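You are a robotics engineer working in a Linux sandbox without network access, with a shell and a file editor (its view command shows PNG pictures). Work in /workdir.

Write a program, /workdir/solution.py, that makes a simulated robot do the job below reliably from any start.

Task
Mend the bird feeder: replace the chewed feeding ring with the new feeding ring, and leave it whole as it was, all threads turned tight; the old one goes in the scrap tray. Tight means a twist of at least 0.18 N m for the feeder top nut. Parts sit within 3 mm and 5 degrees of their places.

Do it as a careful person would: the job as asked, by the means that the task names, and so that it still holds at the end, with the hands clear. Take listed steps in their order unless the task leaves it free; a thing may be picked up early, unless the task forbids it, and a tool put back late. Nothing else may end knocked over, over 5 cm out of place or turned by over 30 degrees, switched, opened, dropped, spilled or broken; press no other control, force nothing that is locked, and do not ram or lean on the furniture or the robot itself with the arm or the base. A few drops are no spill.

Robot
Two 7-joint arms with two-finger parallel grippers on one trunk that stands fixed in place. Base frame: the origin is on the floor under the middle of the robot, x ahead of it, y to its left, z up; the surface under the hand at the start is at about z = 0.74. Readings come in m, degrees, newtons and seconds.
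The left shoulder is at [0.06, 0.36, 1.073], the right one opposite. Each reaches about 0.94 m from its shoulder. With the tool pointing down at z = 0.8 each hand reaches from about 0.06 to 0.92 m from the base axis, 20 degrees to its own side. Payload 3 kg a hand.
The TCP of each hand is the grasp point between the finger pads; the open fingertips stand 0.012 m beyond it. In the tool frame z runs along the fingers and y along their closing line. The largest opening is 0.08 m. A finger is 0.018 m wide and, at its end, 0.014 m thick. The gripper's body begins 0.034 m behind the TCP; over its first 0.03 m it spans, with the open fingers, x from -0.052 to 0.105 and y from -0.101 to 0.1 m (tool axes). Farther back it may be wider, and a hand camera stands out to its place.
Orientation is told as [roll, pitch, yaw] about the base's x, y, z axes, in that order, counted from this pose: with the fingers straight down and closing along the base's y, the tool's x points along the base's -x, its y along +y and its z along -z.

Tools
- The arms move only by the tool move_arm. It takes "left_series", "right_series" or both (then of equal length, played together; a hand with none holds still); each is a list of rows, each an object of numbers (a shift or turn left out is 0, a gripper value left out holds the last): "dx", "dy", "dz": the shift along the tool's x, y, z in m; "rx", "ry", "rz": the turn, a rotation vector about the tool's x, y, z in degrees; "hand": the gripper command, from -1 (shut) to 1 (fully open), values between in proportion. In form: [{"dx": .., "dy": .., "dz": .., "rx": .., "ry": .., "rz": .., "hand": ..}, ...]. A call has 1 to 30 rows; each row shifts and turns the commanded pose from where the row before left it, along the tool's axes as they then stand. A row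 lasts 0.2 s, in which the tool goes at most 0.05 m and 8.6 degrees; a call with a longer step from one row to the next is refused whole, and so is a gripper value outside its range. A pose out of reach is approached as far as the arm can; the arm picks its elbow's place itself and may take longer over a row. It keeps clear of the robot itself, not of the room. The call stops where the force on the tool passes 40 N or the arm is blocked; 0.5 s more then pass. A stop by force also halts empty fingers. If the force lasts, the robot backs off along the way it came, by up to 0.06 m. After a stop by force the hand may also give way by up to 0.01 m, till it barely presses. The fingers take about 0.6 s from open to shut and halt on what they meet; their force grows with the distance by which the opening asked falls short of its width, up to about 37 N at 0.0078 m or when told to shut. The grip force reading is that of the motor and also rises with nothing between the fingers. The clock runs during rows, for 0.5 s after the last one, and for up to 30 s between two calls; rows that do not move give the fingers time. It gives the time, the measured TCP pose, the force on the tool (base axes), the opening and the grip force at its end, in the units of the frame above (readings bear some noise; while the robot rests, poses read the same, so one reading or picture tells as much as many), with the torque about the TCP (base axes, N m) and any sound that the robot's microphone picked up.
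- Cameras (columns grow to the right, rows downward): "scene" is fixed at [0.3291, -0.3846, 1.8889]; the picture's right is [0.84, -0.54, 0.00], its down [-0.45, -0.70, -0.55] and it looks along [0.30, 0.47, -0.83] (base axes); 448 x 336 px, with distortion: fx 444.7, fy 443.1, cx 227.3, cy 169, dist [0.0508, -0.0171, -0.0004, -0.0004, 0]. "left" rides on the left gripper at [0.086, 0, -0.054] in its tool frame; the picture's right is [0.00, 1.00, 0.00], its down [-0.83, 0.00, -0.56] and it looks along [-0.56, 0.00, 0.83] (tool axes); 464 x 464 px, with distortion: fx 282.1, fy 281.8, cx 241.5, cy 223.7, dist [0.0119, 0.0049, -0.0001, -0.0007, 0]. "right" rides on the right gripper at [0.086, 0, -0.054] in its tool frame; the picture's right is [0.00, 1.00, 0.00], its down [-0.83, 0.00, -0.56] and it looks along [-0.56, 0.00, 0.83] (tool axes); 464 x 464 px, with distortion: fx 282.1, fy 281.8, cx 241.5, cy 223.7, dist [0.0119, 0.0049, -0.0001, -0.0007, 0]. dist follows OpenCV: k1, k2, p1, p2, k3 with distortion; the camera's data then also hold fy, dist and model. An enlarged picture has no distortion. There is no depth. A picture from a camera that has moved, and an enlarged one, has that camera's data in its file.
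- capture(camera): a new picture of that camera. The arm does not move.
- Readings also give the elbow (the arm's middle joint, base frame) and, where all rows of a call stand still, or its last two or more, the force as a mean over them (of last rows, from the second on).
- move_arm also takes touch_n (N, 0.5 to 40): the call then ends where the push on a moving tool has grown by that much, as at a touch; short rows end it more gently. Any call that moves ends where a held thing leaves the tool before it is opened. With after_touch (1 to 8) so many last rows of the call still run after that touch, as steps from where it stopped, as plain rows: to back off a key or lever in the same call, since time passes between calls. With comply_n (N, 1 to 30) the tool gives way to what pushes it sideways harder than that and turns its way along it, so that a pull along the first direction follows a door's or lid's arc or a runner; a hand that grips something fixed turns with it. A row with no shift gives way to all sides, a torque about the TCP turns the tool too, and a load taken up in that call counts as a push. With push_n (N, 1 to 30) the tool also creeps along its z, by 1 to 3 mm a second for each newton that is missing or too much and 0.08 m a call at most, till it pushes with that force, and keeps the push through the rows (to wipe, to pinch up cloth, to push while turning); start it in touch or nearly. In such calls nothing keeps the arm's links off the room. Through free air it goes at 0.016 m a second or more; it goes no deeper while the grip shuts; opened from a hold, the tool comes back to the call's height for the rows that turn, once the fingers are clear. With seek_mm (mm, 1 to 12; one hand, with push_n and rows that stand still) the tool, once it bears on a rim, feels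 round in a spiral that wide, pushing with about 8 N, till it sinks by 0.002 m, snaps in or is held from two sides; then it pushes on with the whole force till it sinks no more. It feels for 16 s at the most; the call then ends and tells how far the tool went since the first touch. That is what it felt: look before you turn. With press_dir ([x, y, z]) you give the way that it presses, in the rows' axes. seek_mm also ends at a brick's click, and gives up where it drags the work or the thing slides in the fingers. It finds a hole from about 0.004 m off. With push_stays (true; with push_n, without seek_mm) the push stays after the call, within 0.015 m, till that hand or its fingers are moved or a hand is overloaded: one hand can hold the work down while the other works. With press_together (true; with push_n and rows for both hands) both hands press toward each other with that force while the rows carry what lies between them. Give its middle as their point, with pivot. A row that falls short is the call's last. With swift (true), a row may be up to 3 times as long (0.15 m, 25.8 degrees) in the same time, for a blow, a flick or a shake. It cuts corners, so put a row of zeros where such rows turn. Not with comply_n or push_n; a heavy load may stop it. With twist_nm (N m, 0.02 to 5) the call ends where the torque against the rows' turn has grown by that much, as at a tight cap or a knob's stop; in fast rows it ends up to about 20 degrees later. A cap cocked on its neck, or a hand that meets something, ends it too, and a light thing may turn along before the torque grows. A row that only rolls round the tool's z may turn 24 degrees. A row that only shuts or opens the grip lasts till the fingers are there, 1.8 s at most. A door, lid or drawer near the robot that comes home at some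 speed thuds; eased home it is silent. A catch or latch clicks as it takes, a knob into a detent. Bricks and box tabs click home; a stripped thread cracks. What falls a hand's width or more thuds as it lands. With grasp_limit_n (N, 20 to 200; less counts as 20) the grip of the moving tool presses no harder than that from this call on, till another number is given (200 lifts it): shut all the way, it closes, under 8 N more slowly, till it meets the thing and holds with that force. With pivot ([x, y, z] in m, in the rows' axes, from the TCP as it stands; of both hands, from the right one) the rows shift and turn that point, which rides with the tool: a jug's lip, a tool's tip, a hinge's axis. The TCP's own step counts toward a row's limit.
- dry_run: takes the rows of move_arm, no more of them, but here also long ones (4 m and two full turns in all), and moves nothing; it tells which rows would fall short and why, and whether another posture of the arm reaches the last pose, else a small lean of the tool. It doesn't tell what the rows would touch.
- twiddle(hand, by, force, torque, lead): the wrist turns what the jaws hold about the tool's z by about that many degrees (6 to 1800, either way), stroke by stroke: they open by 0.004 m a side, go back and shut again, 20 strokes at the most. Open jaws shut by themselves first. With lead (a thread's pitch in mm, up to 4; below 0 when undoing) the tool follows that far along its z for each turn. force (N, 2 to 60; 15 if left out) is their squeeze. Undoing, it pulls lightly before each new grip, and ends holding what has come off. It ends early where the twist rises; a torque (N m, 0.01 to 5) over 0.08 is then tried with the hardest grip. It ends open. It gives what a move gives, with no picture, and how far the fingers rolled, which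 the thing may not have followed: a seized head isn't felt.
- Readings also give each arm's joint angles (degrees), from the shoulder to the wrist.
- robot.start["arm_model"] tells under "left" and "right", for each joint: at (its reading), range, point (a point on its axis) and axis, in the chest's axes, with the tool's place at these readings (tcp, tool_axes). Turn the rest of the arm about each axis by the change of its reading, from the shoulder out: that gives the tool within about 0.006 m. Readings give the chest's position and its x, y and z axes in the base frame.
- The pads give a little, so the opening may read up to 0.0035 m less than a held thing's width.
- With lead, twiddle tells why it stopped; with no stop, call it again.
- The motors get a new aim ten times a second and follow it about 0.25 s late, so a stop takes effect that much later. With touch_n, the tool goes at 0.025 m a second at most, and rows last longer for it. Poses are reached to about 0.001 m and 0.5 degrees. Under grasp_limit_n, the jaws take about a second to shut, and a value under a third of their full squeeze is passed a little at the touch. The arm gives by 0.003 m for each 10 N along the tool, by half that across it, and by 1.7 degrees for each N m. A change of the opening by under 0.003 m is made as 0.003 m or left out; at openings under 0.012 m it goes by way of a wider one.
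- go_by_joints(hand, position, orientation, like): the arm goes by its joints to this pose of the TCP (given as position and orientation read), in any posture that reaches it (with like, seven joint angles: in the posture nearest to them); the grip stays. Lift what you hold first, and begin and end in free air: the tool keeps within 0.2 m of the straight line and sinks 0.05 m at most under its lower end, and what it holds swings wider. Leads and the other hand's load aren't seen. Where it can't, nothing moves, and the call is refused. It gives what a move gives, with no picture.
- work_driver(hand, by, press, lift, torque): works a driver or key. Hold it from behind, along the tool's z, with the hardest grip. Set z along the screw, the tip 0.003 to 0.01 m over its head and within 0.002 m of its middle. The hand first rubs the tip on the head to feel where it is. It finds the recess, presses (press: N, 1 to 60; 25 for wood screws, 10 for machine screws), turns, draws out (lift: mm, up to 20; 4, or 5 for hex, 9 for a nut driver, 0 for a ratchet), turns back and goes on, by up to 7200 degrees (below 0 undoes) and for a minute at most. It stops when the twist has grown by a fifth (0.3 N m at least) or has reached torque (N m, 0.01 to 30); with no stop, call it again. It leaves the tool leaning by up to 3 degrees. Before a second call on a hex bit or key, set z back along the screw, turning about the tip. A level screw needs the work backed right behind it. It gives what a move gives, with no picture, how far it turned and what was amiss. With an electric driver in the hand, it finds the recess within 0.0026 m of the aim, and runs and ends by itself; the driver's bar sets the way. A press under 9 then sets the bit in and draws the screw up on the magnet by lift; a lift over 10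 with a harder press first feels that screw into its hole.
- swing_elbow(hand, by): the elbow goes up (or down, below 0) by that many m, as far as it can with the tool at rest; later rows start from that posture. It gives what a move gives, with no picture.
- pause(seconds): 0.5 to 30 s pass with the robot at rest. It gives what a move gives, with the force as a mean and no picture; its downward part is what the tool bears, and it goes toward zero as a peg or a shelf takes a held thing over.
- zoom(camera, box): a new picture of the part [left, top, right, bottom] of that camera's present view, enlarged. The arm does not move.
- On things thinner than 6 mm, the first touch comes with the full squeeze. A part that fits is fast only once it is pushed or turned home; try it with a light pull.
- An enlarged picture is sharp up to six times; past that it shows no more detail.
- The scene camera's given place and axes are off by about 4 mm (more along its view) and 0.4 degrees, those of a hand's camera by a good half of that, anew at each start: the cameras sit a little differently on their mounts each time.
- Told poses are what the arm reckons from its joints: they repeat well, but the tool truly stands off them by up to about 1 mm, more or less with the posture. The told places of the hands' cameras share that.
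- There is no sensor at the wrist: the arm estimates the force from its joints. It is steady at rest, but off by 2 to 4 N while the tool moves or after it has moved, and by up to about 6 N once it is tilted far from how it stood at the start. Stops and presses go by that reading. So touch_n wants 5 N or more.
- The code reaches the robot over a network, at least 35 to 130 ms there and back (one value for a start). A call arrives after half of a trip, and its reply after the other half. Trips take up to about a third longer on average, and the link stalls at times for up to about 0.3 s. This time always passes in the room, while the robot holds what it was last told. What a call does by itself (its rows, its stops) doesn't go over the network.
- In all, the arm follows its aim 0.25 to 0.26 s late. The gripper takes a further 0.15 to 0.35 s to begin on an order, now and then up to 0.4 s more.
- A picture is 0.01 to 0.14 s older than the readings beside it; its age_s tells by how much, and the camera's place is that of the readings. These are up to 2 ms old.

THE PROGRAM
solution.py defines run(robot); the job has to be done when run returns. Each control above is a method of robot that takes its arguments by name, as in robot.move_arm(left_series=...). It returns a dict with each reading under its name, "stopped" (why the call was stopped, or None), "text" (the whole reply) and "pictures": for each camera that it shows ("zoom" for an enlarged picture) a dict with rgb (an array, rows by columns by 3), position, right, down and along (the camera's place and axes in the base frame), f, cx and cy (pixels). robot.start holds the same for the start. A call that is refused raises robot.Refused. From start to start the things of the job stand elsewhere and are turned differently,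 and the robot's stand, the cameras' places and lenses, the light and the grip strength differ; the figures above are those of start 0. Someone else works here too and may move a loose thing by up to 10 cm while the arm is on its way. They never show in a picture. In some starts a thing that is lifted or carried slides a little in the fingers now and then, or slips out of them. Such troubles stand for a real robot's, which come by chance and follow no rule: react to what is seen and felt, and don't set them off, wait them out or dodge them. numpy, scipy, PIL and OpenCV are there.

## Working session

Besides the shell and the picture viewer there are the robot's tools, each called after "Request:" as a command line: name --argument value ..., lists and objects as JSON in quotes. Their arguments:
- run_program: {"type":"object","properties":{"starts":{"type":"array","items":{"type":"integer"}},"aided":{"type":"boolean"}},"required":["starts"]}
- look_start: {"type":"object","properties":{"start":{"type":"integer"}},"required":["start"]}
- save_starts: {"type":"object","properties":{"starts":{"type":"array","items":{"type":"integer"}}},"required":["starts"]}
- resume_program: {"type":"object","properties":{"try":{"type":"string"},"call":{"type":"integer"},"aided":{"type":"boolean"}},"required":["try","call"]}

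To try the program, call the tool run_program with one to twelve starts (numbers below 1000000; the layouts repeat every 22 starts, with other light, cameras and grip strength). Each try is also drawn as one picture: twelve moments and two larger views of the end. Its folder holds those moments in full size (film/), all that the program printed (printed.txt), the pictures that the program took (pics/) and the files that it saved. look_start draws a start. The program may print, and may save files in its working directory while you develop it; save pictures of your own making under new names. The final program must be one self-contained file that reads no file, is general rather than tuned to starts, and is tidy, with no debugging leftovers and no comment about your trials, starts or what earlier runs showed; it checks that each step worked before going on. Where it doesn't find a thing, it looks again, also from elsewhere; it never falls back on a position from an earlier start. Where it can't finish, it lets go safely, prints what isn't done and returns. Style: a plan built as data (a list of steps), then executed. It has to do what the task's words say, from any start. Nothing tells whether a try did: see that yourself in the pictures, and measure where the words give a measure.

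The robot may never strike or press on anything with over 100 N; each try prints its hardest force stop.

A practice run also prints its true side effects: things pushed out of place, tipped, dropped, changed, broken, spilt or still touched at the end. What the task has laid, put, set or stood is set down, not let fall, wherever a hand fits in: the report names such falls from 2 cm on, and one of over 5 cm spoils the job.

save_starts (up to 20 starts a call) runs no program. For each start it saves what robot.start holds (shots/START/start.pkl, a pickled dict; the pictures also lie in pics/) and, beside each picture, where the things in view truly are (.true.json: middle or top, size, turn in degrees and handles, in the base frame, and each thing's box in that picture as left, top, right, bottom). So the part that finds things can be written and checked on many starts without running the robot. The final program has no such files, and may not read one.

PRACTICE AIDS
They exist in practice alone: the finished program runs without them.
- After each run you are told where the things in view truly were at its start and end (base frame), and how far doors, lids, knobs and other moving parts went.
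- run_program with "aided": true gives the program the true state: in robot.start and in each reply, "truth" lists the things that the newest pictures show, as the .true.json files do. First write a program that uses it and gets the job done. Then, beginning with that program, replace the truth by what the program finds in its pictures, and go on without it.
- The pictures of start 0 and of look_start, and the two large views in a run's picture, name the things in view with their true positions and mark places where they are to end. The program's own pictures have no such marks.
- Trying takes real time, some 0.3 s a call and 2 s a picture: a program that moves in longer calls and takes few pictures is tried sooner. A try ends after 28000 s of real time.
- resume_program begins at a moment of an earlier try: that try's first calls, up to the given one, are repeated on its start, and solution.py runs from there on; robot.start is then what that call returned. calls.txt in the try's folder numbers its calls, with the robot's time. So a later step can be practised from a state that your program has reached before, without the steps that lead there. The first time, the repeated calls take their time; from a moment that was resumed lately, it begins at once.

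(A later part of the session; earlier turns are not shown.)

```bash
cd /workdir/dev; cat src/10_head.py src/20_shapes.py src/30_vision.py
```

```text
"""Mend the bird feeder: strip it, swap the feeding ring, build it up again and tighten the nut."""
import contextlib
import copy
import functools
import itertools
from collections import namedtuple
from operator import itemgetter

import cv2
import numpy as np
from scipy.ndimage import gaussian_filter1d
from scipy.spatial.transform import Rotation

UP = np.array([0.0, 0.0, 1.0])
CIRCLE = np.arange(12) * np.pi / 6
FINGERS_DOWN = np.diag([-1.0, 1.0, -1.0])
first = itemgetter(0)


class Trouble(Exception):
    """A step did not work out."""


class OutOfReach(Trouble):
    """An arm stayed short of where it was sent."""


# ---------------------------------------------------------------- geometry

class Pose(namedtuple('Pose', 'p R')):
    """A rigid frame: its origin and its axes (as columns)."""

    def out(self, points):
        return np.asarray(points) @ self.R.T + self.p

    def into(self, points):
        return (np.asarray(points) - self.p) @ self.R

    def carry(self, other):
        return Pose(self.out(other.p), self.R @ other.R)

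    def inverse(self):
        return Pose(-self.p @ self.R, self.R.T)

    def shifted(self, by):
        return Pose(self.p + by, self.R)

    @property
    def axis(self):
        return self.R[:, 2]

    @property
    def lean(self):
        return angle(self.axis, UP)


def spin(vector):
    return Rotation.from_rotvec(vector).as_matrix()


def upright(x, y, z):
    return Pose(np.array([x, y, z], float), np.eye(3))


def unit(v):
    return v / (np.linalg.norm(v, axis=-1, keepdims=True) + 1e-12)


def angle(a, b):
    """Between two unit vectors, in degrees."""
    return np.degrees(np.arccos(np.clip(a @ b, -1, 1)))


def around(radius, height, angles):
    return np.stack(np.broadcast_arrays(radius * np.cos(angles), radius * np.sin(angles), height), -1)


def lattice(*axes):
    return np.stack(np.meshgrid(*axes, indexing='ij'), -1).reshape(-1, len(axes))


def longest_run(values, test):
    return max((list(run) for good, run in itertools.groupby(values, test) if good), key=len, default=[])


def disc(radius, step):
    """Level offsets within a radius."""
    line = np.arange(-round(radius / step), round(radius / step) + 1) * step
    points = lattice(line, line, [0.0])
    return points[np.linalg.norm(points, axis=1) <= radius + 1e-9]


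# ---------------------------------------------------------------- the things

class Turned:
    """A solid of revolution, given by its half section as (radius, height) corners in mm.

    The first `rims` corners show as edges in a picture. It may come to rest at any of its `leans`.
    """
    GRAIN = 0.00025
    least_edges = 0.33

    def __init__(self, colour, rims, section, leans=(0,), clear=False):
        self.colour, self.rims, self.leans, self.clear = colour, rims, leans, clear
        self.section = np.array(section) / 1000
        self.radius, self.height = self.section.max(0)
        self.size = np.hypot(self.radius, self.height / 2)
        body = np.zeros((int(self.height / self.GRAIN) + 4, int(self.radius / self.GRAIN) + 4), np.uint8)
        cv2.fillPoly(body, [np.round(self.section / self.GRAIN + [0, 1]).astype(np.int32)], 1)
        self.core = cv2.erode(body, np.ones((5, 5), np.uint8))
        self.sides = list(zip(self.section, np.roll(self.section, -1, axis=0)))

    def resting(self, lean, yaw=0.0):
        """Its pose when it leans that much on a level top, with its middle over the origin."""
        R = spin(UP * np.radians(yaw)) @ spin([0, np.radians(lean), 0])
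        depth = np.max(self.section @ [np.hypot(*R[:2, 2]), -R[2, 2]])
        return Pose(UP * depth - R[:, 2] * [1, 1, 0] * self.height / 2, R)

    def rests(self):
        yaws = range(0, 180, 10) if self.clear else range(0, 360, 20)   # the clear tube is the same from either end
        return [self.resting(lean, yaw) for lean in self.leans for yaw in (yaws if lean % 180 else [0])]

    def blocks(self, points):
        """Which points lie inside the opaque material."""
        x, y, z = np.moveaxis(points / self.GRAIN, -1, 0)
        row = np.clip(z + 1.5, 0, self.core.shape[0] - 1).astype(int)
        col = np.clip(np.hypot(x, y) + 0.5, 0, self.core.shape[1] - 1).astype(int)
        return (self.core[row, col] > 0) & (not self.clear)

    def distance(self, points):
        """How far points are from the solid, with its hollows taken as filled."""
        here = np.column_stack([np.hypot(points[:, 0], points[:, 1]), points[:, 2]])
        gap = np.full(len(here), np.inf)
        for a, b in self.sides:
            near = a + np.clip((here - a) @ (b - a) / ((b - a) @ (b - a)), 0, 1)[:, None] * (b - a)
            gap = np.minimum(gap, np.linalg.norm(np.maximum(here - near, 0), axis=1))
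        return np.maximum(gap, -here[:, 1])

    def edges(self, eye):
        """Points on the rims, and on the outline as seen from the eye, with their tangents."""
        points, tangents = [], []
        for r, z in self.section[:self.rims]:
            angles = np.linspace(0, 2 * np.pi, int(np.clip(r * 1800, 24, 90)), endpoint=False)
            points.append(around(r, z, angles))
            tangents.append(around(1.0, 0.0, angles + np.pi / 2))
        for (r0, z0), (r1, z1) in self.sides[:self.rims - 1]:
            if z1 - z0 < 0.005:
                continue
            graze = (r0 + (r1 - r0) * (eye[2] - z0) / (z1 - z0)) / (np.hypot(*eye[:2]) + 1e-9)
            for side in (-1, 1) if abs(graze) < 0.9 else ():
                bearing = np.arctan2(eye[1], eye[0]) + side * np.arccos(graze)
                a, b = around(r0, z0, bearing), around(r1, z1, bearing)
                share = np.linspace(0.1, 0.9, int(np.clip((z1 - z0) * 400, 4, 14)))[:, None]
                points.append(a + share * (b - a))
                tangents.append(np.tile(unit(b - a), (len(share), 1)))
        return np.vstack(points), np.vstack(tangents)

    def corners(self):
        return np.vstack([around(r, z, np.arange(36) * np.pi / 18) for r, z in self.section])

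    def skin(self, pitch):
        """Points all over the surface, about a pitch apart."""
        points = []
        for a, b in self.sides:
            count = max(1, round(np.linalg.norm(b - a) / pitch))
            for r, z in a + (np.arange(count)[:, None] + 0.5) / count * (b - a):
                points.append(around(r, z, np.linspace(0, 2 * np.pi, int(2 * np.pi * r / pitch) + 3)[1:]))
        return np.vstack(points)


class Tray:
    """The scrap tray: a shallow box with its long side along x."""
    colour, clear, radius, height, floor = 'steel', False, 0.085, 0.03, 0.004
    least_edges = 0.7
    half = np.array([0.064, 0.054, 0.0])

    def rests(self):
        return [Pose(np.zeros(3), spin(UP * np.radians(yaw))) for yaw in range(0, 180, 15)]

    def blocks(self, points):
        return np.zeros(points.shape[:-1], bool)

    def distance(self, points):
        return np.linalg.norm(np.maximum(np.abs(points) - self.half - UP * self.height, 0), axis=1)

    def edges(self, eye):
        run = np.linspace(-0.8, 0.8, 14)
        long, short = lattice(run, [-1, 1], [0]), lattice([-1, 1], run, [0])
        tangents = np.repeat(np.eye(3)[:2], len(long), axis=0)
        return np.vstack([long, short]) * self.half + UP * self.height, tangents

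    def skin(self, pitch):
        run = np.linspace(-0.95, 0.95, int(0.13 / pitch) + 2)
        return lattice(run, run, [0]) * self.half + UP * self.height


RING_SECTION = [(28.1, 0), (28.05, 35.9), (25.8, 35.9), (24.6, 28.3), (20.3, 28.3), (20.5, 0)]
PORT_HEIGHT, PORT_RADIUS, RING_WALLS = 0.0147, 0.0057, (0.0204, 0.0281)
SHAPES = {
    'dish': Turned('black', 2, [(77.7, 0), (84.4, 17.6), (81, 17.6), (76, 8), (0, 8), (0, 0)]),
    'rod': Turned('any', 3, [(4, 0), (4, 151.2), (3, 153.2), (0, 153.2), (0, 0)]),
    'tip': Turned('any', 2, [(4, 0), (3, 2), (0, 2), (0, 0)]),
    'old ring': Turned('pale green', 5, RING_SECTION, (0, 22, 90, 180)),
    'new ring': Turned('green', 5, RING_SECTION, (0, 22, 90, 180)),
    'tube': Turned('any', 4, [(24.35, 0), (24.35, 80), (21.2, 80), (21.2, 0)], (0, 90), clear=True),
    'collar': Turned('red', 6, [(16.5, 0), (19.2, 0), (20.8, 5.9), (26.9, 5.9), (26.9, 17.8), (4.4, 17.8),
                                (4.4, 5.9), (16.5, 5.9)], (0, 90, 180)),
    'roof': Turned('copper', 6, [(71.1, 0), (71.1, 1.4), (29.4, 24.5), (12.9, 24.5), (12.9, 43.4), (4.4, 43.4),
                                 (4.4, 22), (28, 22), (68, 0)], (0, 144)),
    'nut': Turned('brass', 4, [(4.2, 0), (13.5, 0), (13.1, 15.5), (10, 20.4), (0, 23), (0, 0)], (0, 90, 158)),
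    'tray': Tray(),
}
# Height of each part's foot over the foot of the dish when the feeder is whole.
SEAT = {'dish': 0.0, 'rod': 0.008, 'tip': 0.1592, 'old ring': 0.008, 'new ring': 0.008, 'tube': 0.036,
        'collar': 0.110, 'roof': 0.106, 'nut': 0.150}
PALE_WOOD = np.array([1.0, 0.91, 0.77])   # the least warmth, as red : green : blue, that shows well as wood
# Hue range in degrees, saturation range, brightness range.
COLOURS = {
    'any': ((0, 360), (0, 1), (0, 1)),
    'wood': ((15, 70), (0.12, 0.68), (0.16, 1)),
    'black': ((0, 360), (0, 1), (0, 0.38)),
    'steel': ((175, 275), (0.04, 0.55), (0.1, 1)),
    'green': ((85, 175), (0.35, 1), (0.04, 1)),
    'pale green': ((60, 185), (0.1, 0.75), (0.08, 1)),
    'red': ((330, 378), (0.3, 1), (0.12, 1)),
    'copper': ((3, 42), (0.3, 1), (0.12, 1)),
    'brass': ((20, 75), (0.25, 1), (0.1, 1)),
}


# ---------------------------------------------------------------- pictures

def camera_pose(picture):
    axes = np.column_stack([picture[k] for k in ('right', 'down', 'along')])
    return Pose(np.array(picture['position'], float), Rotation.from_matrix(axes).as_matrix())


def project(lens, local):
    """Pixels of points given in a camera's axes."""
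    x, y = np.moveaxis(local[..., :2] / np.maximum(local[..., 2:], 1e-3), -1, 0)
    if lens.get('dist') is not None:
        k1, k2, p1, p2, _ = lens['dist']
        r2 = np.minimum(x * x + y * y, 2.0)
        gain = 1 + k1 * r2 + k2 * r2 * r2
        x, y = (x * gain + 2 * p1 * x * y + p2 * (r2 + 2 * x * x),
                y * gain + 2 * p2 * x * y + p1 * (r2 + 2 * y * y))
    return np.stack([lens['cx'] + lens['f'] * x, lens['cy'] + lens.get('fy', lens['f']) * y], -1)


def sample(image, pixels):
    """The picture's values at pixels of any array shape."""
    flat = pixels.reshape(-1, 2).astype(np.float32)
    padded = np.resize(flat, (len(flat) // 2000 + 1, 2000, 2))
    values = cv2.remap(image, padded, None, cv2.INTER_LINEAR, borderMode=cv2.BORDER_REPLICATE)
    return values.reshape(-1, *image.shape[2:])[:len(flat)].reshape(*pixels.shape[:-1], *image.shape[2:])


def in_gripper(points, opening):
    """Which points, in the tool's axes, lie in the fingers or the palm."""
    x, y, z = np.moveaxis(points, -1, 0)
    y, back = np.abs(y) - opening / 2, np.maximum(0, -z - 0.006)
    finger = (np.abs(x) < 0.0115 + 0.2 * back) & (z < 0.0135) & (y > 0.0003) & (y < 0.017 + 1.3 * back)
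    return finger | ((z < -0.034) & (np.abs(x) < 0.025))


class View:
    """A picture with its camera's pose and, for a hand's camera, the gripper that may be in the way."""

    def __init__(self, picture, mount_error=None, tool=None, opening=0.0, balance=1.0):
        self.lens, self.tool, self.opening, self.balance = picture, tool, opening, balance
        self.told = camera_pose(picture)
        self.camera = self.told.carry(mount_error or upright(0, 0, 0))
        self.rgb = np.ascontiguousarray(picture['rgb'], np.float32)
        self.tone = np.log(cv2.GaussianBlur(self.rgb, (0, 0), 0.8) + 25)

    def pixels(self, points):
        return project(self.lens, self.camera.into(points))

    def scale(self, point):
        """Pixels to the metre at a point."""
        return self.lens['f'] / max(0.03, self.camera.into(point)[2])

    def framed(self, pixels):
        return np.all((pixels > 3) & (pixels < np.array(self.rgb.shape[1::-1]) - 4), axis=-1)

    def unhidden(self, points, things):
        """Which points neither the things nor the gripper hide."""
        rays = points[:, None] + unit(self.camera.p - points)[:, None] * np.arange(0.001, 0.15, 0.0012)[:, None]
        ahead = self.camera.into(rays)[..., 2] > 0
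        hit = np.zeros(ahead.shape, bool)
        for shape, pose in things:
            hit |= shape.blocks(pose.into(rays))
        free = ~(hit & ahead).any(1)
        return free & self.past_gripper(points) if self.tool else free

    def past_gripper(self, points):
        reach = np.minimum(np.linalg.norm(points - self.camera.p, axis=1)[:, None], np.arange(0.06, 0.14, 0.003))
        rays = self.camera.p + unit(points - self.camera.p)[:, None] * reach[..., None]
        return ~in_gripper(self.tool.into(rays), self.opening).any(1)

    def hsv(self, gains):
        smooth = cv2.GaussianBlur(self.rgb, (0, 0), 1.0) * gains / 255
        return np.moveaxis(cv2.cvtColor(np.float32(smooth), cv2.COLOR_RGB2HSV), -1, 0)

    @functools.lru_cache(maxsize=4)
    def is_colour(self, colour):
        """A mask of the pixels of a colour. Wood is so pale that a cool cast has to be taken out for it."""
        (h0, h1), (s0, s1), (v0, v1) = COLOURS[colour]
        h, s, v = self.hsv(self.balance if colour == 'wood' else 1.0)
        return np.float32(((h - h0) % 360 <= h1 - h0) & (s >= s0) & (s <= s1) & (v >= v0) & (v <= v1))

    def share(self, colour, points, unseen=0):
        """For each row of points, the share of those in the picture that have the colour."""
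        pixels = self.pixels(points)
        seen = self.framed(pixels)
        count = seen.sum(-1)
        return np.where(count >= 6, (sample(self.is_colour(colour), pixels) * seen).sum(-1) / (count + 1e-9), unseen)

    def cover(self, things):
        """A mask of the pixels that the things take up."""
        mask = np.zeros(self.rgb.shape[:2], np.float32)
        for shape, pose in things:
            if self.camera.into(pose.p)[2] > shape.radius:
                outline = np.clip(self.pixels(pose.out(shape.skin(0.01))), -2000, 2000).astype(np.int32)
                cv2.fillConvexPoly(mask, cv2.convexHull(outline), 1)
        return mask

    def contrast(self, points, others):
        """For each row of points, how much their hue differs from that at a row of others, from 0 to 1."""
        here, there = (np.median(sample(self.tone, self.pixels(p)), axis=1) for p in (points, others))
        gap = np.ptp(here - there, axis=1)
        return gap ** 2 / (gap ** 2 + 0.12 ** 2)

    @functools.lru_cache(maxsize=6)
    def edge_field(self, blur):
        """Edge direction (as a doubled angle) times a strength that levels off at 1."""
        gy, gx = np.gradient(cv2.GaussianBlur(self.tone, (0, 0), blur), axis=(0, 1))
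        xx, yy, xy = (gx * gx).sum(2), (gy * gy).sum(2), (gx * gy).sum(2)
        floor = 4 * np.median(xx + yy) + (0.012 / max(1.0, blur)) ** 2
        return np.float32(np.dstack([xx - yy, 2 * xy]) / (xx + yy + floor)[..., None])

    def outline(self, model, others):
        """The visible edge points of placed shapes, and their normals in the picture."""
        points, tangents = [], []
        for shape, pose in model:
            p, t = shape.edges(pose.into(self.camera.p))
            points.append(pose.out(p))
            tangents.append(t @ pose.R.T)
        points, tangents = np.vstack(points), np.vstack(tangents)
        keep = self.unhidden(points, model + others)
        along = unit(self.pixels(points + 1e-4 * tangents) - self.pixels(points))
        return points[keep], along[keep, ::-1] * [1, -1]

    def nearest_edges(self, pixels, normals, reach):
        """For each pixel: how far along its normal the likeliest edge lies, and how clear it is."""
        steps = np.arange(-int(2 * reach) - 3, int(2 * reach) + 4) / 2
        line = pixels[:, None] + normals[:, None] * steps[:, None]
        aside = normals[:, None, ::-1] * [1.5, -1.5]
        profile = sum(sample(self.tone, line + k * aside) for k in (-1, 0, 1)) / 3
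        slope = np.linalg.norm(profile[:, 2:] - profile[:, :-2], axis=2)
        left, mid, right = slope[:, :-2], slope[:, 1:-1], slope[:, 2:]
        steps = steps[2:-2]
        clarity = mid ** 2 / (mid ** 2 + 0.04 ** 2) * ((mid >= left) & (mid > right))
        best = np.arange(len(pixels)), np.argmax(clarity * mid ** 0.3 * np.exp(-(steps / reach) ** 2), axis=1)
        bend = np.minimum(left[best] - 2 * mid[best] + right[best], -1e-9)
        return steps[best[1]] + np.clip((left[best] - right[best]) / bend, -1, 1) / 4, clarity[best]


def placed(group, pose):
    """A group is a list of (shape, height over the group's foot); this gives each shape its pose."""
    return [(shape, pose.shifted(pose.axis * lift)) for shape, lift in group]


def scores(view, group, pose, others, offsets, step):
    """How well edges and colours bear out the group at each offset from a pose: (edges, colours)."""
    model = placed(group, pose)
    points, normals = view.outline(model, others)
    useful = view.framed(view.pixels(points + offsets[::len(offsets) // 30 + 1, None])).any(0)
    keep = np.flatnonzero(useful)[::useful.sum() // 140 + 1]
    pixels = view.pixels(points[keep] + offsets[:, None])
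    nx, ny = normals[keep].T
    blur = max(0.3, 0.4 * step * view.scale(pose.p + UP * group[-1][1]))
    field = sample(view.edge_field(round(blur, 1)), pixels)
    seen = view.framed(pixels)
    agree = (field[..., 0] * (nx * nx - ny * ny) + field[..., 1] * 2 * nx * ny) * seen
    edges = agree.sum(1) / np.maximum(seen.sum(1), max(36, 0.5 * len(keep)))
    colours = np.ones(len(offsets))
    for shape, place in model:
        skin = place.out(shape.skin(shape.radius / 3))
        shows = view.unhidden(skin, model + others)
        if shows.mean() > 0.15 or len(model) == 1:
            skin = skin[shows][::shows.sum() // 40 + 1]
            colours = np.minimum(colours, view.share(shape.colour, skin + offsets[:, None], 1))
    return edges, colours


def fit(views, group, pose, others, slack, reach=0.002, calibrate=False):
    """Slide a group onto the edges in the views.

    slack: how far it may plausibly be off (level, in height, in lean, in yaw; m and degrees).
    With calibrate, the error of the camera's mount is fitted as well. Gives (pose, mount error).
    """
    level, height, lean, yaw = slack
    spread = np.r_[level, level, height, np.radians([lean, lean, yaw]),
                   np.array([0.003] * 3 + [0.005] * 3) * (1 if calibrate else 1e-6)]
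    change = np.zeros(12)
    for shrink in (1, 0.6, 0.35, 0.2, 0.2):
        rows, gaps, clarities, widths = [], [], [], []
        for view in views:
            points, normals = view.outline(placed(group, pose), others)
            keep = view.framed(view.pixels(points))
            points, normals = points[keep], normals[keep]
            if not len(points):
                continue
            pixels, local = view.pixels(points), view.camera.into(points)
            width = max(1.5, reach * shrink * view.scale(points.mean(0)))
            gap, clarity = view.nearest_edges(pixels, normals, width)
            pull = np.column_stack([((project(view.lens, local + 1e-5 * e) - pixels) * normals).sum(1) * 1e5
                                    for e in np.eye(3)])
            world = pull @ view.camera.R.T
            rows.append(np.hstack([world, np.cross(points - pose.p, world), -pull, -np.cross(local, pull)]))
            gaps.append(gap), clarities.append(clarity), widths.append(np.full(len(gap), width))
        if not rows:
            break
        rows, gaps, clarities, widths = np.vstack(rows) * spread, *map(np.concatenate, (gaps, clarities, widths))
        step = np.zeros(12)
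        for soft in (1.0, 0.6, 0.4, 0.3):
            weight = clarities / (1 + ((gaps - rows @ step) / (soft * widths)) ** 2) ** 2 / (0.8 * widths) ** 2
            step = np.linalg.solve(rows.T @ (rows * weight[:, None]) + np.eye(12), rows.T @ (weight * gaps) - change)
        change += step
        step *= spread
        pose = Pose(pose.p + step[:3], spin(step[3:6]) @ pose.R)
        for view in views:
            view.camera = view.camera.carry(Pose(step[6:9], spin(step[9:])))
    return pose, views[0].told.inverse().carry(views[0].camera)


def peaks(offsets, values, apart, count):
    """Indices of the best values that lie some way apart."""
    values, best = values.copy(), []
    while len(best) < count and np.isfinite(values).any():
        best.append(np.argmax(values))
        values[np.linalg.norm(offsets - offsets[best[-1]], axis=1) < apart] = -np.inf
    return best


def agreement(view, group, pose, others):
    """How well edges and colours bear out the group at a pose, each from 0 to 1."""
    return [values[0] for values in scores(view, group, pose, others, np.zeros((1, 3)), 0.0005)]


def locate(view, group, guesses, others, radius, slack):
    """The pose of the group within a radius of one of the guesses, or None."""
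    size = max(shape.radius for shape, _ in group)
    step = min(max(radius / 14, 0.0005), size / 6, 0.006)
    offsets, rough = disc(radius, step), []
    for guess in guesses:
        edges, colours = scores(view, group, guess, others, offsets, step)
        merit = edges + 0.5 * np.minimum(colours, 0.6)
        rough += [(merit[i], guess.shifted(offsets[i])) for i in peaks(offsets, merit, size / 2, 2)]
    rough.sort(key=first, reverse=True)
    best, best_merit = None, 0
    for merit, pose in rough[:3]:
        if merit < max(0.2, rough[0][0] - 0.15):
            break
        fine = max(step / 3, 0.0004)
        offsets = disc(5 * fine, fine)
        pose = pose.shifted(offsets[np.argmax(scores(view, group, pose, others, offsets, fine)[0])])
        pose = fit([view], group, pose, others, slack, min(0.002, size / 4))[0]
        edges, colours = agreement(view, group, pose, others)
        NOTE('locate', view, group, pose, others, edges, colours)
        merit = edges + 0.5 * min(colours, 0.6)
        if edges > group[0][0].least_edges and colours > 0.25 and merit > best_merit:
            best, best_merit = pose, merit
    return best


def port_bearing(view, foot, things):
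    """Which way the four ports of an upright feeding ring face, from 0 to 90 degrees."""
    def rims(lift=0.0, wider=0.0, onward=0.0):
        phases = np.arange(24) * np.pi / 12 + onward / PORT_RADIUS
        aside, up, _ = around(PORT_RADIUS + wider, 0.0, phases).T
        bearings = np.radians(np.arange(360).reshape(4, 90, 1))
        walls = [around(r, PORT_HEIGHT + lift + up, bearings + np.arcsin(aside / r)) for r in RING_WALLS]
        return foot + np.concatenate(walls, axis=2)

    def change(a, b):
        return np.sum((sample(tone, view.pixels(a)) - sample(tone, view.pixels(b))) ** 2, axis=-1)

    tone = np.log(cv2.GaussianBlur(view.rgb, (0, 0), 1.2) + 10)   # brings out the ring's dark inside
    seen, merits = view.unhidden(rims().reshape(-1, 3), things).reshape(4, 90, -1), []
    for lift in np.arange(-2, 3) * 0.0007:
        across = change(rims(lift, wider=-0.0004), rims(lift, wider=0.0004))
        along = change(rims(lift, onward=-0.0004), rims(lift, onward=0.0004))
        agree = seen * (across - along) / (across + along + 0.3 ** 2)
        merits.append(agree.sum((0, 2)) / np.sqrt(seen.sum((0, 2)) + 1))
    return np.argmax(gaussian_filter1d(merits, 1.5, mode='wrap').max(0))


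def salience(view, shape, spots, known):
    """How much something new of the shape's colour stands out over each spot, best with bare wood round it."""
    middles = spots[:, None] + UP * min(shape.radius, shape.height / 2)
    inside = middles + disc(0.8 * shape.radius, shape.radius / 3)
    outside = middles + around(shape.radius + 0.03, 0.0, np.arange(24) * np.pi / 12)
    new = 1 - np.minimum(1, 2 * sample(view.cover(known), view.pixels(inside)).mean(1))
    return new * view.share(shape.colour, inside) ** 0.5 * view.share('wood', outside) * view.contrast(inside, outside)


def likely_spots(view, shape, spots, known):
    merit = salience(view, shape, spots, known)
    return [spots[i] for i in peaks(spots, merit, 0.06, 5) if merit[i] > 0.12]
```

```bash
cd /workdir/dev; cat src/35_table.py
```

```text
def sift(mask, how, size):
    return cv2.morphologyEx(mask.astype(np.uint8), how, cv2.getStructuringElement(cv2.MORPH_ELLIPSE, (size, size)))


def patches(mask, least):
    """The connected patches of a mask that have at least so many cells."""
    count, labels, stats, _ = cv2.connectedComponentsWithStats(mask, connectivity=4)
    return [(labels == k).astype(np.uint8) for k in range(1, count) if stats[k, cv2.CC_STAT_AREA] >= least]


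def hull(mask):
    return cv2.fillConvexPoly(np.zeros_like(mask), cv2.convexHull(cv2.findNonZero(mask)), 1)


def wood_balance(views, level):
    """The gains that make the table, the warmest large surface in one camera's views, show as wood."""
    spots = lattice(np.arange(0.45, 0.8, 0.01), np.arange(-0.45, 0.45, 0.01), [level])
    colours = np.vstack([sample(view.rgb, view.pixels(spots))[view.framed(view.pixels(spots))] for view in views]) + 1
    warmth = colours[:, 0] / colours[:, 2]
    colour = np.median(colours[warmth >= np.median(warmth)], axis=0)
    return np.minimum(1, PALE_WOOD * colour[0] / colour)


class Table:
    """A map of the bare table top, and of whatever unknown things stand on it."""
    CELL, CORNER, CELLS = 0.005, np.array([0.2, -0.75]), (200, 310)
    TALL = 0.28

    def __init__(self, level, views, things):
        self.level = level
        spots = lattice(*(np.arange(n) * self.CELL + c for n, c in zip(self.CELLS, self.CORNER)), [level])
        # Floor and wall can pass for pale wood, so only full colour counts for the table's extent.
        wooden = patches(self.wood(spots, views, things, 0.6), 1)
        if not wooden:
            raise Trouble('the table does not show')
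        top = hull(max(wooden, key=np.sum))
        bare = self.wood(spots, views, things, 0.35) & top
        unknown = np.zeros_like(top)
        for patch in patches(sift(top > bare, cv2.MORPH_OPEN, 11), 1):
            unknown |= hull(patch)
        self.to_edge = cv2.distanceTransform(np.uint8(bare > unknown), cv2.DIST_L2, 5) * self.CELL
        outside, inside = (np.minimum(cv2.distanceTransform(m, cv2.DIST_L2, 5), 200) for m in (1 - unknown, unknown))
        self.to_unknown = (outside - inside) * self.CELL
        self.top = top

    def wood(self, spots, views, things, fullness):
        """The cells that lie under a known thing or show as wood, in a large patch, in one of the views."""
        found = np.zeros(len(spots), bool)
        for view in views:
            mask, saturation = view.is_colour('wood') > 0, view.hsv(view.balance)[1]
            mask &= saturation > fullness * np.percentile(np.append(saturation[mask], 0), 75)
            mask = sum(patches(sift(mask, cv2.MORPH_OPEN, 5), 0.04 * mask.size), np.zeros(mask.shape, np.float32))
            mask *= 1 - view.cover(things)
            pixels = view.pixels(spots)
            found |= view.framed(pixels) & (view.camera.into(spots)[:, 2] > 0.05) & (sample(mask, pixels) > 0.5)
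        for shape, pose in things:
            found |= np.linalg.norm((spots - pose.p)[:, :2], axis=1) < shape.radius + 0.015
        return sift(sift(found.reshape(self.CELLS), cv2.MORPH_CLOSE, 7), cv2.MORPH_OPEN, 21)

    def spots(self, every):
        """Points on the table top, in every so many cells."""
        cells = np.argwhere(self.top[::every, ::every]) * every
        return np.column_stack([cells * self.CELL + self.CORNER, np.full(len(cells), self.level)])

    def cell(self, points):
        return tuple(np.clip(np.round((points[:, :2] - self.CORNER) / self.CELL), 0, np.array(self.CELLS) - 1)
                     .astype(int).T)

    def room(self, points):
        """How far points are from the nearest end of the bare top."""
        return self.to_edge[self.cell(points)]

    def distance(self, points):
        """How far points are from the unknown things, which are taken to be tall."""
        return np.hypot(*np.maximum(0, [self.to_unknown[self.cell(points)], points[:, 2] - self.level - self.TALL]))

    @contextlib.contextmanager
    def trimmed(self, by):
        """Take the unknown things to be that much slimmer for a while."""
        self.to_unknown += by
        try:
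            yield
        finally:
            self.to_unknown -= by
```

```bash
cd /workdir/dev; cat src/40_arms.py src/45_grips.py
```

```text
# ---------------------------------------------------------------- arms and hands

def tool_axes(yaw, tilt=0.0):
    """Fingers down, then tilted with the camera going up, then turned about the vertical (degrees)."""
    return spin(UP * np.radians(yaw)) @ spin([0, np.radians(tilt), 0]) @ FINGERS_DOWN


def yaw_of(R, near):
    return near + (np.degrees(np.arctan2(-R[0, 1], R[1, 1])) - near + 180) % 360 - 180


class Stance(namedtuple('Stance', 'pose yaw')):
    """A pose of the tool, and its yaw counted through whole turns of the wrist."""

    def shifted(self, by):
        return Stance(self.pose.shifted(by), self.yaw)

    @property
    def standoff(self):
        """From where the open hand looks at a part and comes in to this stance."""
        return self.shifted(UP * 0.06 - self.pose.axis * [0.035, 0.035, 0])

    def toward(self, goal, share):
        """Part of the way to another stance. The wrist turns before it tilts, and rises before it turns back."""
        a, b = (spin(-UP * np.radians(s.yaw)) @ s.pose.R for s in (self, goal))
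        eased = share ** 2 if b[2, 2] > a[2, 2] else 1 - (1 - share) ** 2
        yaw = self.yaw + share * (goal.yaw - self.yaw)
        R = spin(UP * np.radians(yaw)) @ a @ spin(eased * Rotation.from_matrix(a.T @ b).as_rotvec())
        return Stance(Pose(self.pose.p + share * (goal.pose.p - self.pose.p), R), yaw)


def plain(x, y, z, yaw=0.0, tilt=0.0):
    return Stance(Pose(np.array([x, y, z], float), tool_axes(yaw, tilt)), yaw)


class Grip(namedtuple('Grip', 'tilt held width')):
    """A way to hold a part: the tool's tilt, the part's pose in the tool's axes, and the width held."""

    @staticmethod
    def standing(tilt, height, back, width):
        """With the tool's point that high over an upright part's foot, and that far behind its axis."""
        return Grip(tilt, Pose(np.array([back, 0, height]), tool_axes(0, tilt)).inverse(), width)

    def misfit(self, part, yaw):
        """The turn (a rotation vector) that the tool at that yaw needs to match the lean of the part."""
        axis = tool_axes(yaw, self.tilt) @ self.held.axis
        return unit(np.cross(axis, part.axis) + 1e-9) * angle(axis, part.axis)

    def stance(self, part, yaw):
        """The tool's stance when it holds the part at that pose."""
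        R = spin(np.radians(self.misfit(part, yaw))) @ tool_axes(yaw, self.tilt)
        return Stance(Pose(part.p - R @ self.held.p, R), yaw_of(R, yaw))

    def like(self, other):
        return angle(self.held.axis, other.held.axis) < 12 and np.linalg.norm(self.held.p - other.held.p) < 0.008


def box(xs, ys, zs):
    points = lattice(*(np.linspace(lo, hi, int((hi - lo) / 0.02) + 2) for lo, hi in (xs, ys, zs)))
    return points[np.any((points == points.min(0)) | (points == points.max(0)), axis=1)]


PALM = np.vstack([box((-0.021, 0.021), (-0.102, 0.102), (-0.107, -0.036)),
                  box((-0.052, -0.028), (-0.02, 0.02), (-0.085, -0.049)),
                  box((0.072, 0.109), (-0.013, 0.013), (-0.087, -0.053)),
                  *(around(0.048, z, CIRCLE) for z in np.arange(-0.11, -0.25, -0.03))])
WRIST = np.vstack([around(0.12, z, CIRCLE) for z in (-0.21, -0.3)])
BALL = unit(box((-0.01, 0.015), (-0.01, 0.015), (-0.01, 0.015)) - 0.0025)


def hand_points(opening):
    finger = np.vstack([box((-0.009, 0.009), (0, 0.014), (-0.008, 0.012)),
                        box((-0.011, 0.011), (0.008, 0.027), (-0.036, -0.025))]) + [0, opening / 2, 0]
    return np.vstack([PALM, finger, finger * [1, -1, 1]])


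class Arm:
    """The arm's joint model, to tell what it can reach."""

    def __init__(self, start, name):
        model = start['arm_model'][name]
        chest = Pose(np.array(start['chest position']), np.array(start['chest axes']).T)
        self.zero = np.radians(model['at'])
        self.low, self.high = np.radians(model['range']).T
        self.points, self.axes = chest.out(model['point']), unit(np.array(model['axis']) @ chest.R.T)
        self.tool = chest.carry(Pose(np.array(model['tcp']), Rotation.from_matrix(model['tool_axes']).as_matrix().T))
        self.home = Stance(self.tool, yaw_of(self.tool.R, 0))

    def forward(self, angles):
        frame, points, axes = upright(0, 0, 0), [], []
        for point, axis, R in zip(self.points, self.axes, spin(self.axes * (angles - self.zero)[:, None])):
            points.append(frame.out(point)), axes.append(frame.R @ axis)
            frame = frame.carry(Pose(point - R @ point, R))
        return frame.carry(self.tool), np.array(points), np.array(axes)

    def may_reach(self, point):
        """A quick test that a point on the table lies comfortably within the arm's range."""
        return 0.38 < np.linalg.norm((point - self.points[0])[:2]) < 0.73

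    def reach(self, stance):
        """(Least room to a joint limit in degrees, points on the wrist and forearm), or None if out of reach."""
        angles, middle, half = self.zero, (self.low + self.high) / 2, (self.high - self.low) / 2
        for k in range(1, 33):
            goal = self.home.toward(stance, min(1, k / 16)).pose
            tool, points, axes = self.forward(angles)
            error = np.r_[goal.p - tool.p, 0.3 * Rotation.from_matrix(goal.R @ tool.R.T).as_rotvec()]
            jacobian = np.vstack([np.cross(axes, tool.p - points).T, 0.3 * axes.T])
            inverse = jacobian.T @ np.linalg.inv(jacobian @ jacobian.T + 3e-4 * np.eye(6))
            ease = (np.eye(7) - inverse @ jacobian) @ (-0.3 * ((angles - middle) / half) ** 5) * (k < 26)
            angles = np.clip(angles + np.clip(inverse @ error + ease, -0.5, 0.5), self.low, self.high)
        if np.linalg.norm(error) > 0.001:
            return None
        room = np.degrees(np.minimum(angles - self.low, self.high - angles).min())
        forearm = points[4] + np.array([0, 0.25, 0.5])[:, None] * (points[3] - points[4])
        centres = np.vstack([forearm, points[4] + 0.06 * axes[5], points[4] - 0.06 * axes[5]])
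        return room, (centres[:, None] + 0.065 * BALL).reshape(-1, 3)


class Hand:
    """One hand: its moves, its camera and what it holds."""

    def __init__(self, robot, name):
        self.robot, self.name, self.side = robot, name, 1 if name == 'left' else -1
        self.arm = Arm(robot.start, name)
        self.part = self.grip = self.lost = self.mount_error = None
        self.balance = 1.0
        self.aim = self.arm.home
        self.read(robot.start)
        self.aim = self.stance
        self.lens = robot.start['pictures'][name]
        self.mount = self.pose.inverse().carry(camera_pose(self.lens))

    def read(self, reply):
        R = Rotation.from_euler('xyz', reply[self.name + '_orientation'], degrees=True).as_matrix() @ FINGERS_DOWN
        self.pose = Pose(np.array(reply[self.name + '_position']), R)
        self.stance = Stance(self.pose, yaw_of(R, self.aim.yaw))
        self.opening = reply[self.name + '_gripper_width']
        self.force = np.array(reply[self.name + '_contact_force'])
        self.torque = np.array(reply[self.name + '_wrist_torque'])
        self.joints = np.array(reply[self.name + '_joint angles'])

    @property
    def load(self):
        """The pose of the part that the hand holds."""
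        return self.pose.carry(self.grip.held)

    @property
    def wound(self):
        """Whether the shoulder has wound itself up toward the ends of its joints."""
        return np.abs(self.joints[[0, 2]]).max() > 115

    def points(self):
        """Points on the hand and on what it holds, in the tool's axes."""
        load = [self.grip.held.out(SHAPES[self.part].skin(0.015))] if self.part else []
        return np.vstack([hand_points(self.opening), *load])

    def play(self, rows, end, **options):
        """Run rows that lead to a stance. True if a touch or a twist, as asked for, ended them early."""
        start, roll = self.stance.yaw, self.joints[6]
        reply = self.robot.move_arm(**{self.name + '_series': rows}, **options)
        stopped, self.aim = reply['stopped'] or '', end
        self.read(reply)
        if stopped:
            self.stance = Stance(self.pose, yaw_of(self.pose.R, start + self.joints[6] - roll))
        NOTE('move', self, reply, options)
        askew = np.degrees(Rotation.from_matrix(end.pose.R.T @ self.pose.R).magnitude())
        short = np.linalg.norm(end.pose.p - self.pose.p)
        if stopped or short > 0.002 or askew > 1.5:
            self.aim = self.stance
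        if self.part and ('left the tool' in stopped or self.opening < 0.6 * self.grip.width):
            self.lost, self.part = (self.part, self.load), None
            raise Trouble(f'the {self.lost[0]} slipped out of the fingers')
        if stopped and not options:
            raise Trouble(f'the {self.name} arm was stopped: {stopped}')
        if not stopped and 'push_n' not in options and (short > 0.015 or askew > 10):
            raise OutOfReach(f'the {self.name} arm does not reach')
        return bool(stopped)

    def go(self, *stances, step=0.04, turn=8.0, **options):
        """Move through stances in steps of that size (m, degrees). True if stopped by a touch or a twist."""
        way = [self.aim]
        for goal in stances:
            start, count = way[-1], 1
            while True:
                leg = [start.toward(goal, k / count) for k in range(count + 1)]
                moves = [self.row(a, b) for a, b in zip(leg, leg[1:])]
                excess = max(max(np.linalg.norm(m[:3]) / step, np.linalg.norm(m[3:]) / turn) for m in moves)
                excess = max(excess, abs(goal.yaw - start.yaw) / count / turn)
                if excess <= 1.001:
                    break
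                count = max(count + 1, int(count * excess))
            way += leg[1:]
        way.append(way[-1])
        for index in range(0, len(way) - 1, 30):
            part = way[index:index + 31]
            rows = [dict(zip(('dx', 'dy', 'dz', 'rx', 'ry', 'rz'), self.row(a, b).tolist()))
                    for a, b in zip(part, part[1:])]
            if self.play(rows, part[-1], **options):
                return True
        return False

    @staticmethod
    def row(a, b):
        move = a.pose.inverse().carry(b.pose)
        return np.r_[move.p, Rotation.from_matrix(move.R).as_rotvec(degrees=True)]

    def corrected(self, goal):
        """The stance to aim for so that the tool, which lags its aim a little, comes to the goal."""
        return Stance(Pose(goal.pose.p + self.aim.pose.p - self.pose.p,
                           self.aim.pose.R @ self.pose.R.T @ goal.pose.R), goal.yaw)

    def settle(self, goal, within):
        """Come to a stance closely, from just above, since the joints stick in very small moves.

        It ends where the tool bears on something.
        """
        self.go(goal, step=0.02)
        for _ in range(4):
            miss = goal.pose.p - self.pose.p
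            askew = np.degrees(Rotation.from_matrix(goal.pose.R.T @ self.pose.R).magnitude())
            if np.linalg.norm(miss[:2]) <= within and abs(miss[2]) < 0.0015 and askew < 0.7 or self.force[2] > 12:
                return
            aim = self.corrected(goal)
            self.go(aim.shifted(UP * 0.006), aim, step=0.003)
        if np.linalg.norm(goal.pose.p - self.pose.p) > 0.004:
            raise OutOfReach(f'the {self.name} arm does not reach')

    def unwind(self, stance):
        """Swing, high in the free, to a stance in the arm's plain posture."""
        turns = Rotation.from_matrix(stance.pose.R @ FINGERS_DOWN).as_euler('xyz', degrees=True)
        like = [0, -30, 0, 150, 0, 60, float(np.clip(stance.yaw, -90, 90))]
        reply = self.robot.go_by_joints(hand=self.name, position=stance.pose.p.tolist(), orientation=turns.tolist(),
                                        like=like)
        self.aim = stance
        self.read(reply)
        self.aim = self.stance
        NOTE('unwound', self.name, self.joints)

    def roll_to(self, yaw, rise=0.0, turn=22.0, **options):
        """Turn about the fingers' own axis, rising along it meanwhile."""
        by = yaw - self.aim.yaw
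        count = int(abs(by) / turn) + 1
        rows = [{'rz': -by / count, 'dz': -rise / count}] * count
        end = self.aim.pose.carry(Pose(-UP * rise, spin(-UP * np.radians(by))))
        return self.play(rows, Stance(end, yaw), **options)

    def feel_in(self, direction):
        """Press the part, which bears on a rim, that way and feel round for the opening."""
        self.play([{}] * 3, self.aim, push_n=7, seek_mm=3, press_dir=(direction @ self.pose.R).tolist())
        self.aim = self.stance

    def wait(self, seconds):
        self.read(self.robot.pause(seconds=seconds))

    def open(self, width=0.08):
        self.part = None
        self.play([{'hand': float(min(1, width / 0.04 - 1))}], self.aim)

    def shut(self, part, grip):
        """Close the fingers gently on a part, then grip it firmly."""
        self.play([{'hand': grip.width / 0.04 - 1}, {'hand': -1}], self.aim)
        if abs(self.opening - grip.width) > 0.004:
            raise Trouble(f'the fingers did not get the {part}')
        self.part, self.grip = part, grip

    def look(self, points=None):
        """A picture of the hand's camera, enlarged on the points if there are any."""
        if points is None:
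            picture = self.robot.capture(camera=self.name)['pictures'][self.name]
        else:
            size = np.array(self.lens['rgb'].shape[1::-1])
            pixels = project(self.lens, self.pose.carry(self.mount).into(points))
            half = np.clip(np.ptp(pixels, axis=0).max() / 2 + 10, size.min() / 12, size.min() / 2)
            centre = np.clip((pixels.min(0) + pixels.max(0)) / 2, half, size - half)
            frame = [int(v) for v in (*(centre - half), *(centre + half))]
            picture = self.robot.zoom(camera=self.name, box=frame)['pictures']['zoom']
        return View(picture, self.mount_error, self.pose, self.opening, self.balance)


# ---------------------------------------------------------------- grips

# The rod stands too tall for a hand over the rings and the tube, so these are held from the side.
GRIPS = {
    'nut': Grip.standing(0, 0.014, 0, 0.0255),
    'roof': Grip.standing(0, 0.0385, 0, 0.0245),
    'collar': Grip.standing(0, 0.0195, 0, 0.0525),
    'tube': Grip.standing(65, 0.063, 0.0035, 0.047),
    'old ring': Grip.standing(65, 0.036, 0.0035, 0.0555),
    'new ring': Grip.standing(65, 0.036, 0.0035, 0.0555),
}
RING_FROM_ABOVE = Grip.standing(0, 0.026, 0, 0.0555)
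TILTS = (0, -25, 25, 48, 65)
# Where along its axis a loose part is taken when its usual grip cannot be had.
WAIST = {'nut': 0.012, 'roof': 0.0385, 'collar': 0.014, 'tube': 0.055, 'old ring': 0.028, 'new ring': 0.028}


def landing(name, grip):
    """How to put down a part held like that so that it stands, or else comes nearest to standing.

    Gives (the degrees by which it falls short of that, a grip whose part is the spot on the table).
    """
    shape, hand, options = SHAPES[name], hand_points(grip.width + 0.014), []
    corners = grip.held.out(shape.corners())
    for tilt in range(-25, 66):
        R = tool_axes(0, tilt)
        lean, foot, lowest = angle(R @ grip.held.axis, UP), np.min(corners @ R[2]), np.min(hand @ R[2])
        rest = 0 if lean < 25 else 90 if abs(lean - 90) < 10 else 180
        spot = R @ grip.held.out(UP * shape.height / 2) * [1, 1, 0] + UP * min(foot, lowest)
        cost = rest + abs(lean - rest) + 4000 * max(0, foot - lowest)
        options.append((cost, Grip(tilt, Pose(-spot, R).inverse(), grip.width)))
    return min(options, key=first)


def any_grips(name, lean, rim):
    """Grips across a loose part that lies at a lean, with those first after which it can be stood up.

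    If it lies behind a rim of some height, the fingers stay over that and take it by their tips.
    """
    shape, width, grips = SHAPES[name], GRIPS[name].width, []
    on_end, lowest = not 10 < lean < 170, rim + 0.0035 if rim else 0.002
    for yaw, tilt in itertools.product(range(0, 360, 360 if on_end else 45 if lean > 140 else 180), TILTS):
        part = shape.resting(180 * round(lean / 180) if on_end else lean, yaw)
        waist = part.out(UP * WAIST[name])
        highest = shape.height - waist[2] + (0.007 if rim else 0.003) if on_end else 0.015 if rim else 0.005
        for rise in np.arange(0, highest, 0.001):
            tool = Pose(waist + UP * rise, tool_axes(0, tilt))
            hand = tool.out(hand_points(width + 0.01))
            if hand[:, 2].min() > lowest and shape.distance(part.into(hand)).min() > 0:
                grips.append(Grip(tilt, tool.inverse().carry(part), width))
                break
    return sorted(grips, key=lambda grip: round(landing(name, grip)[0] / 20))
```

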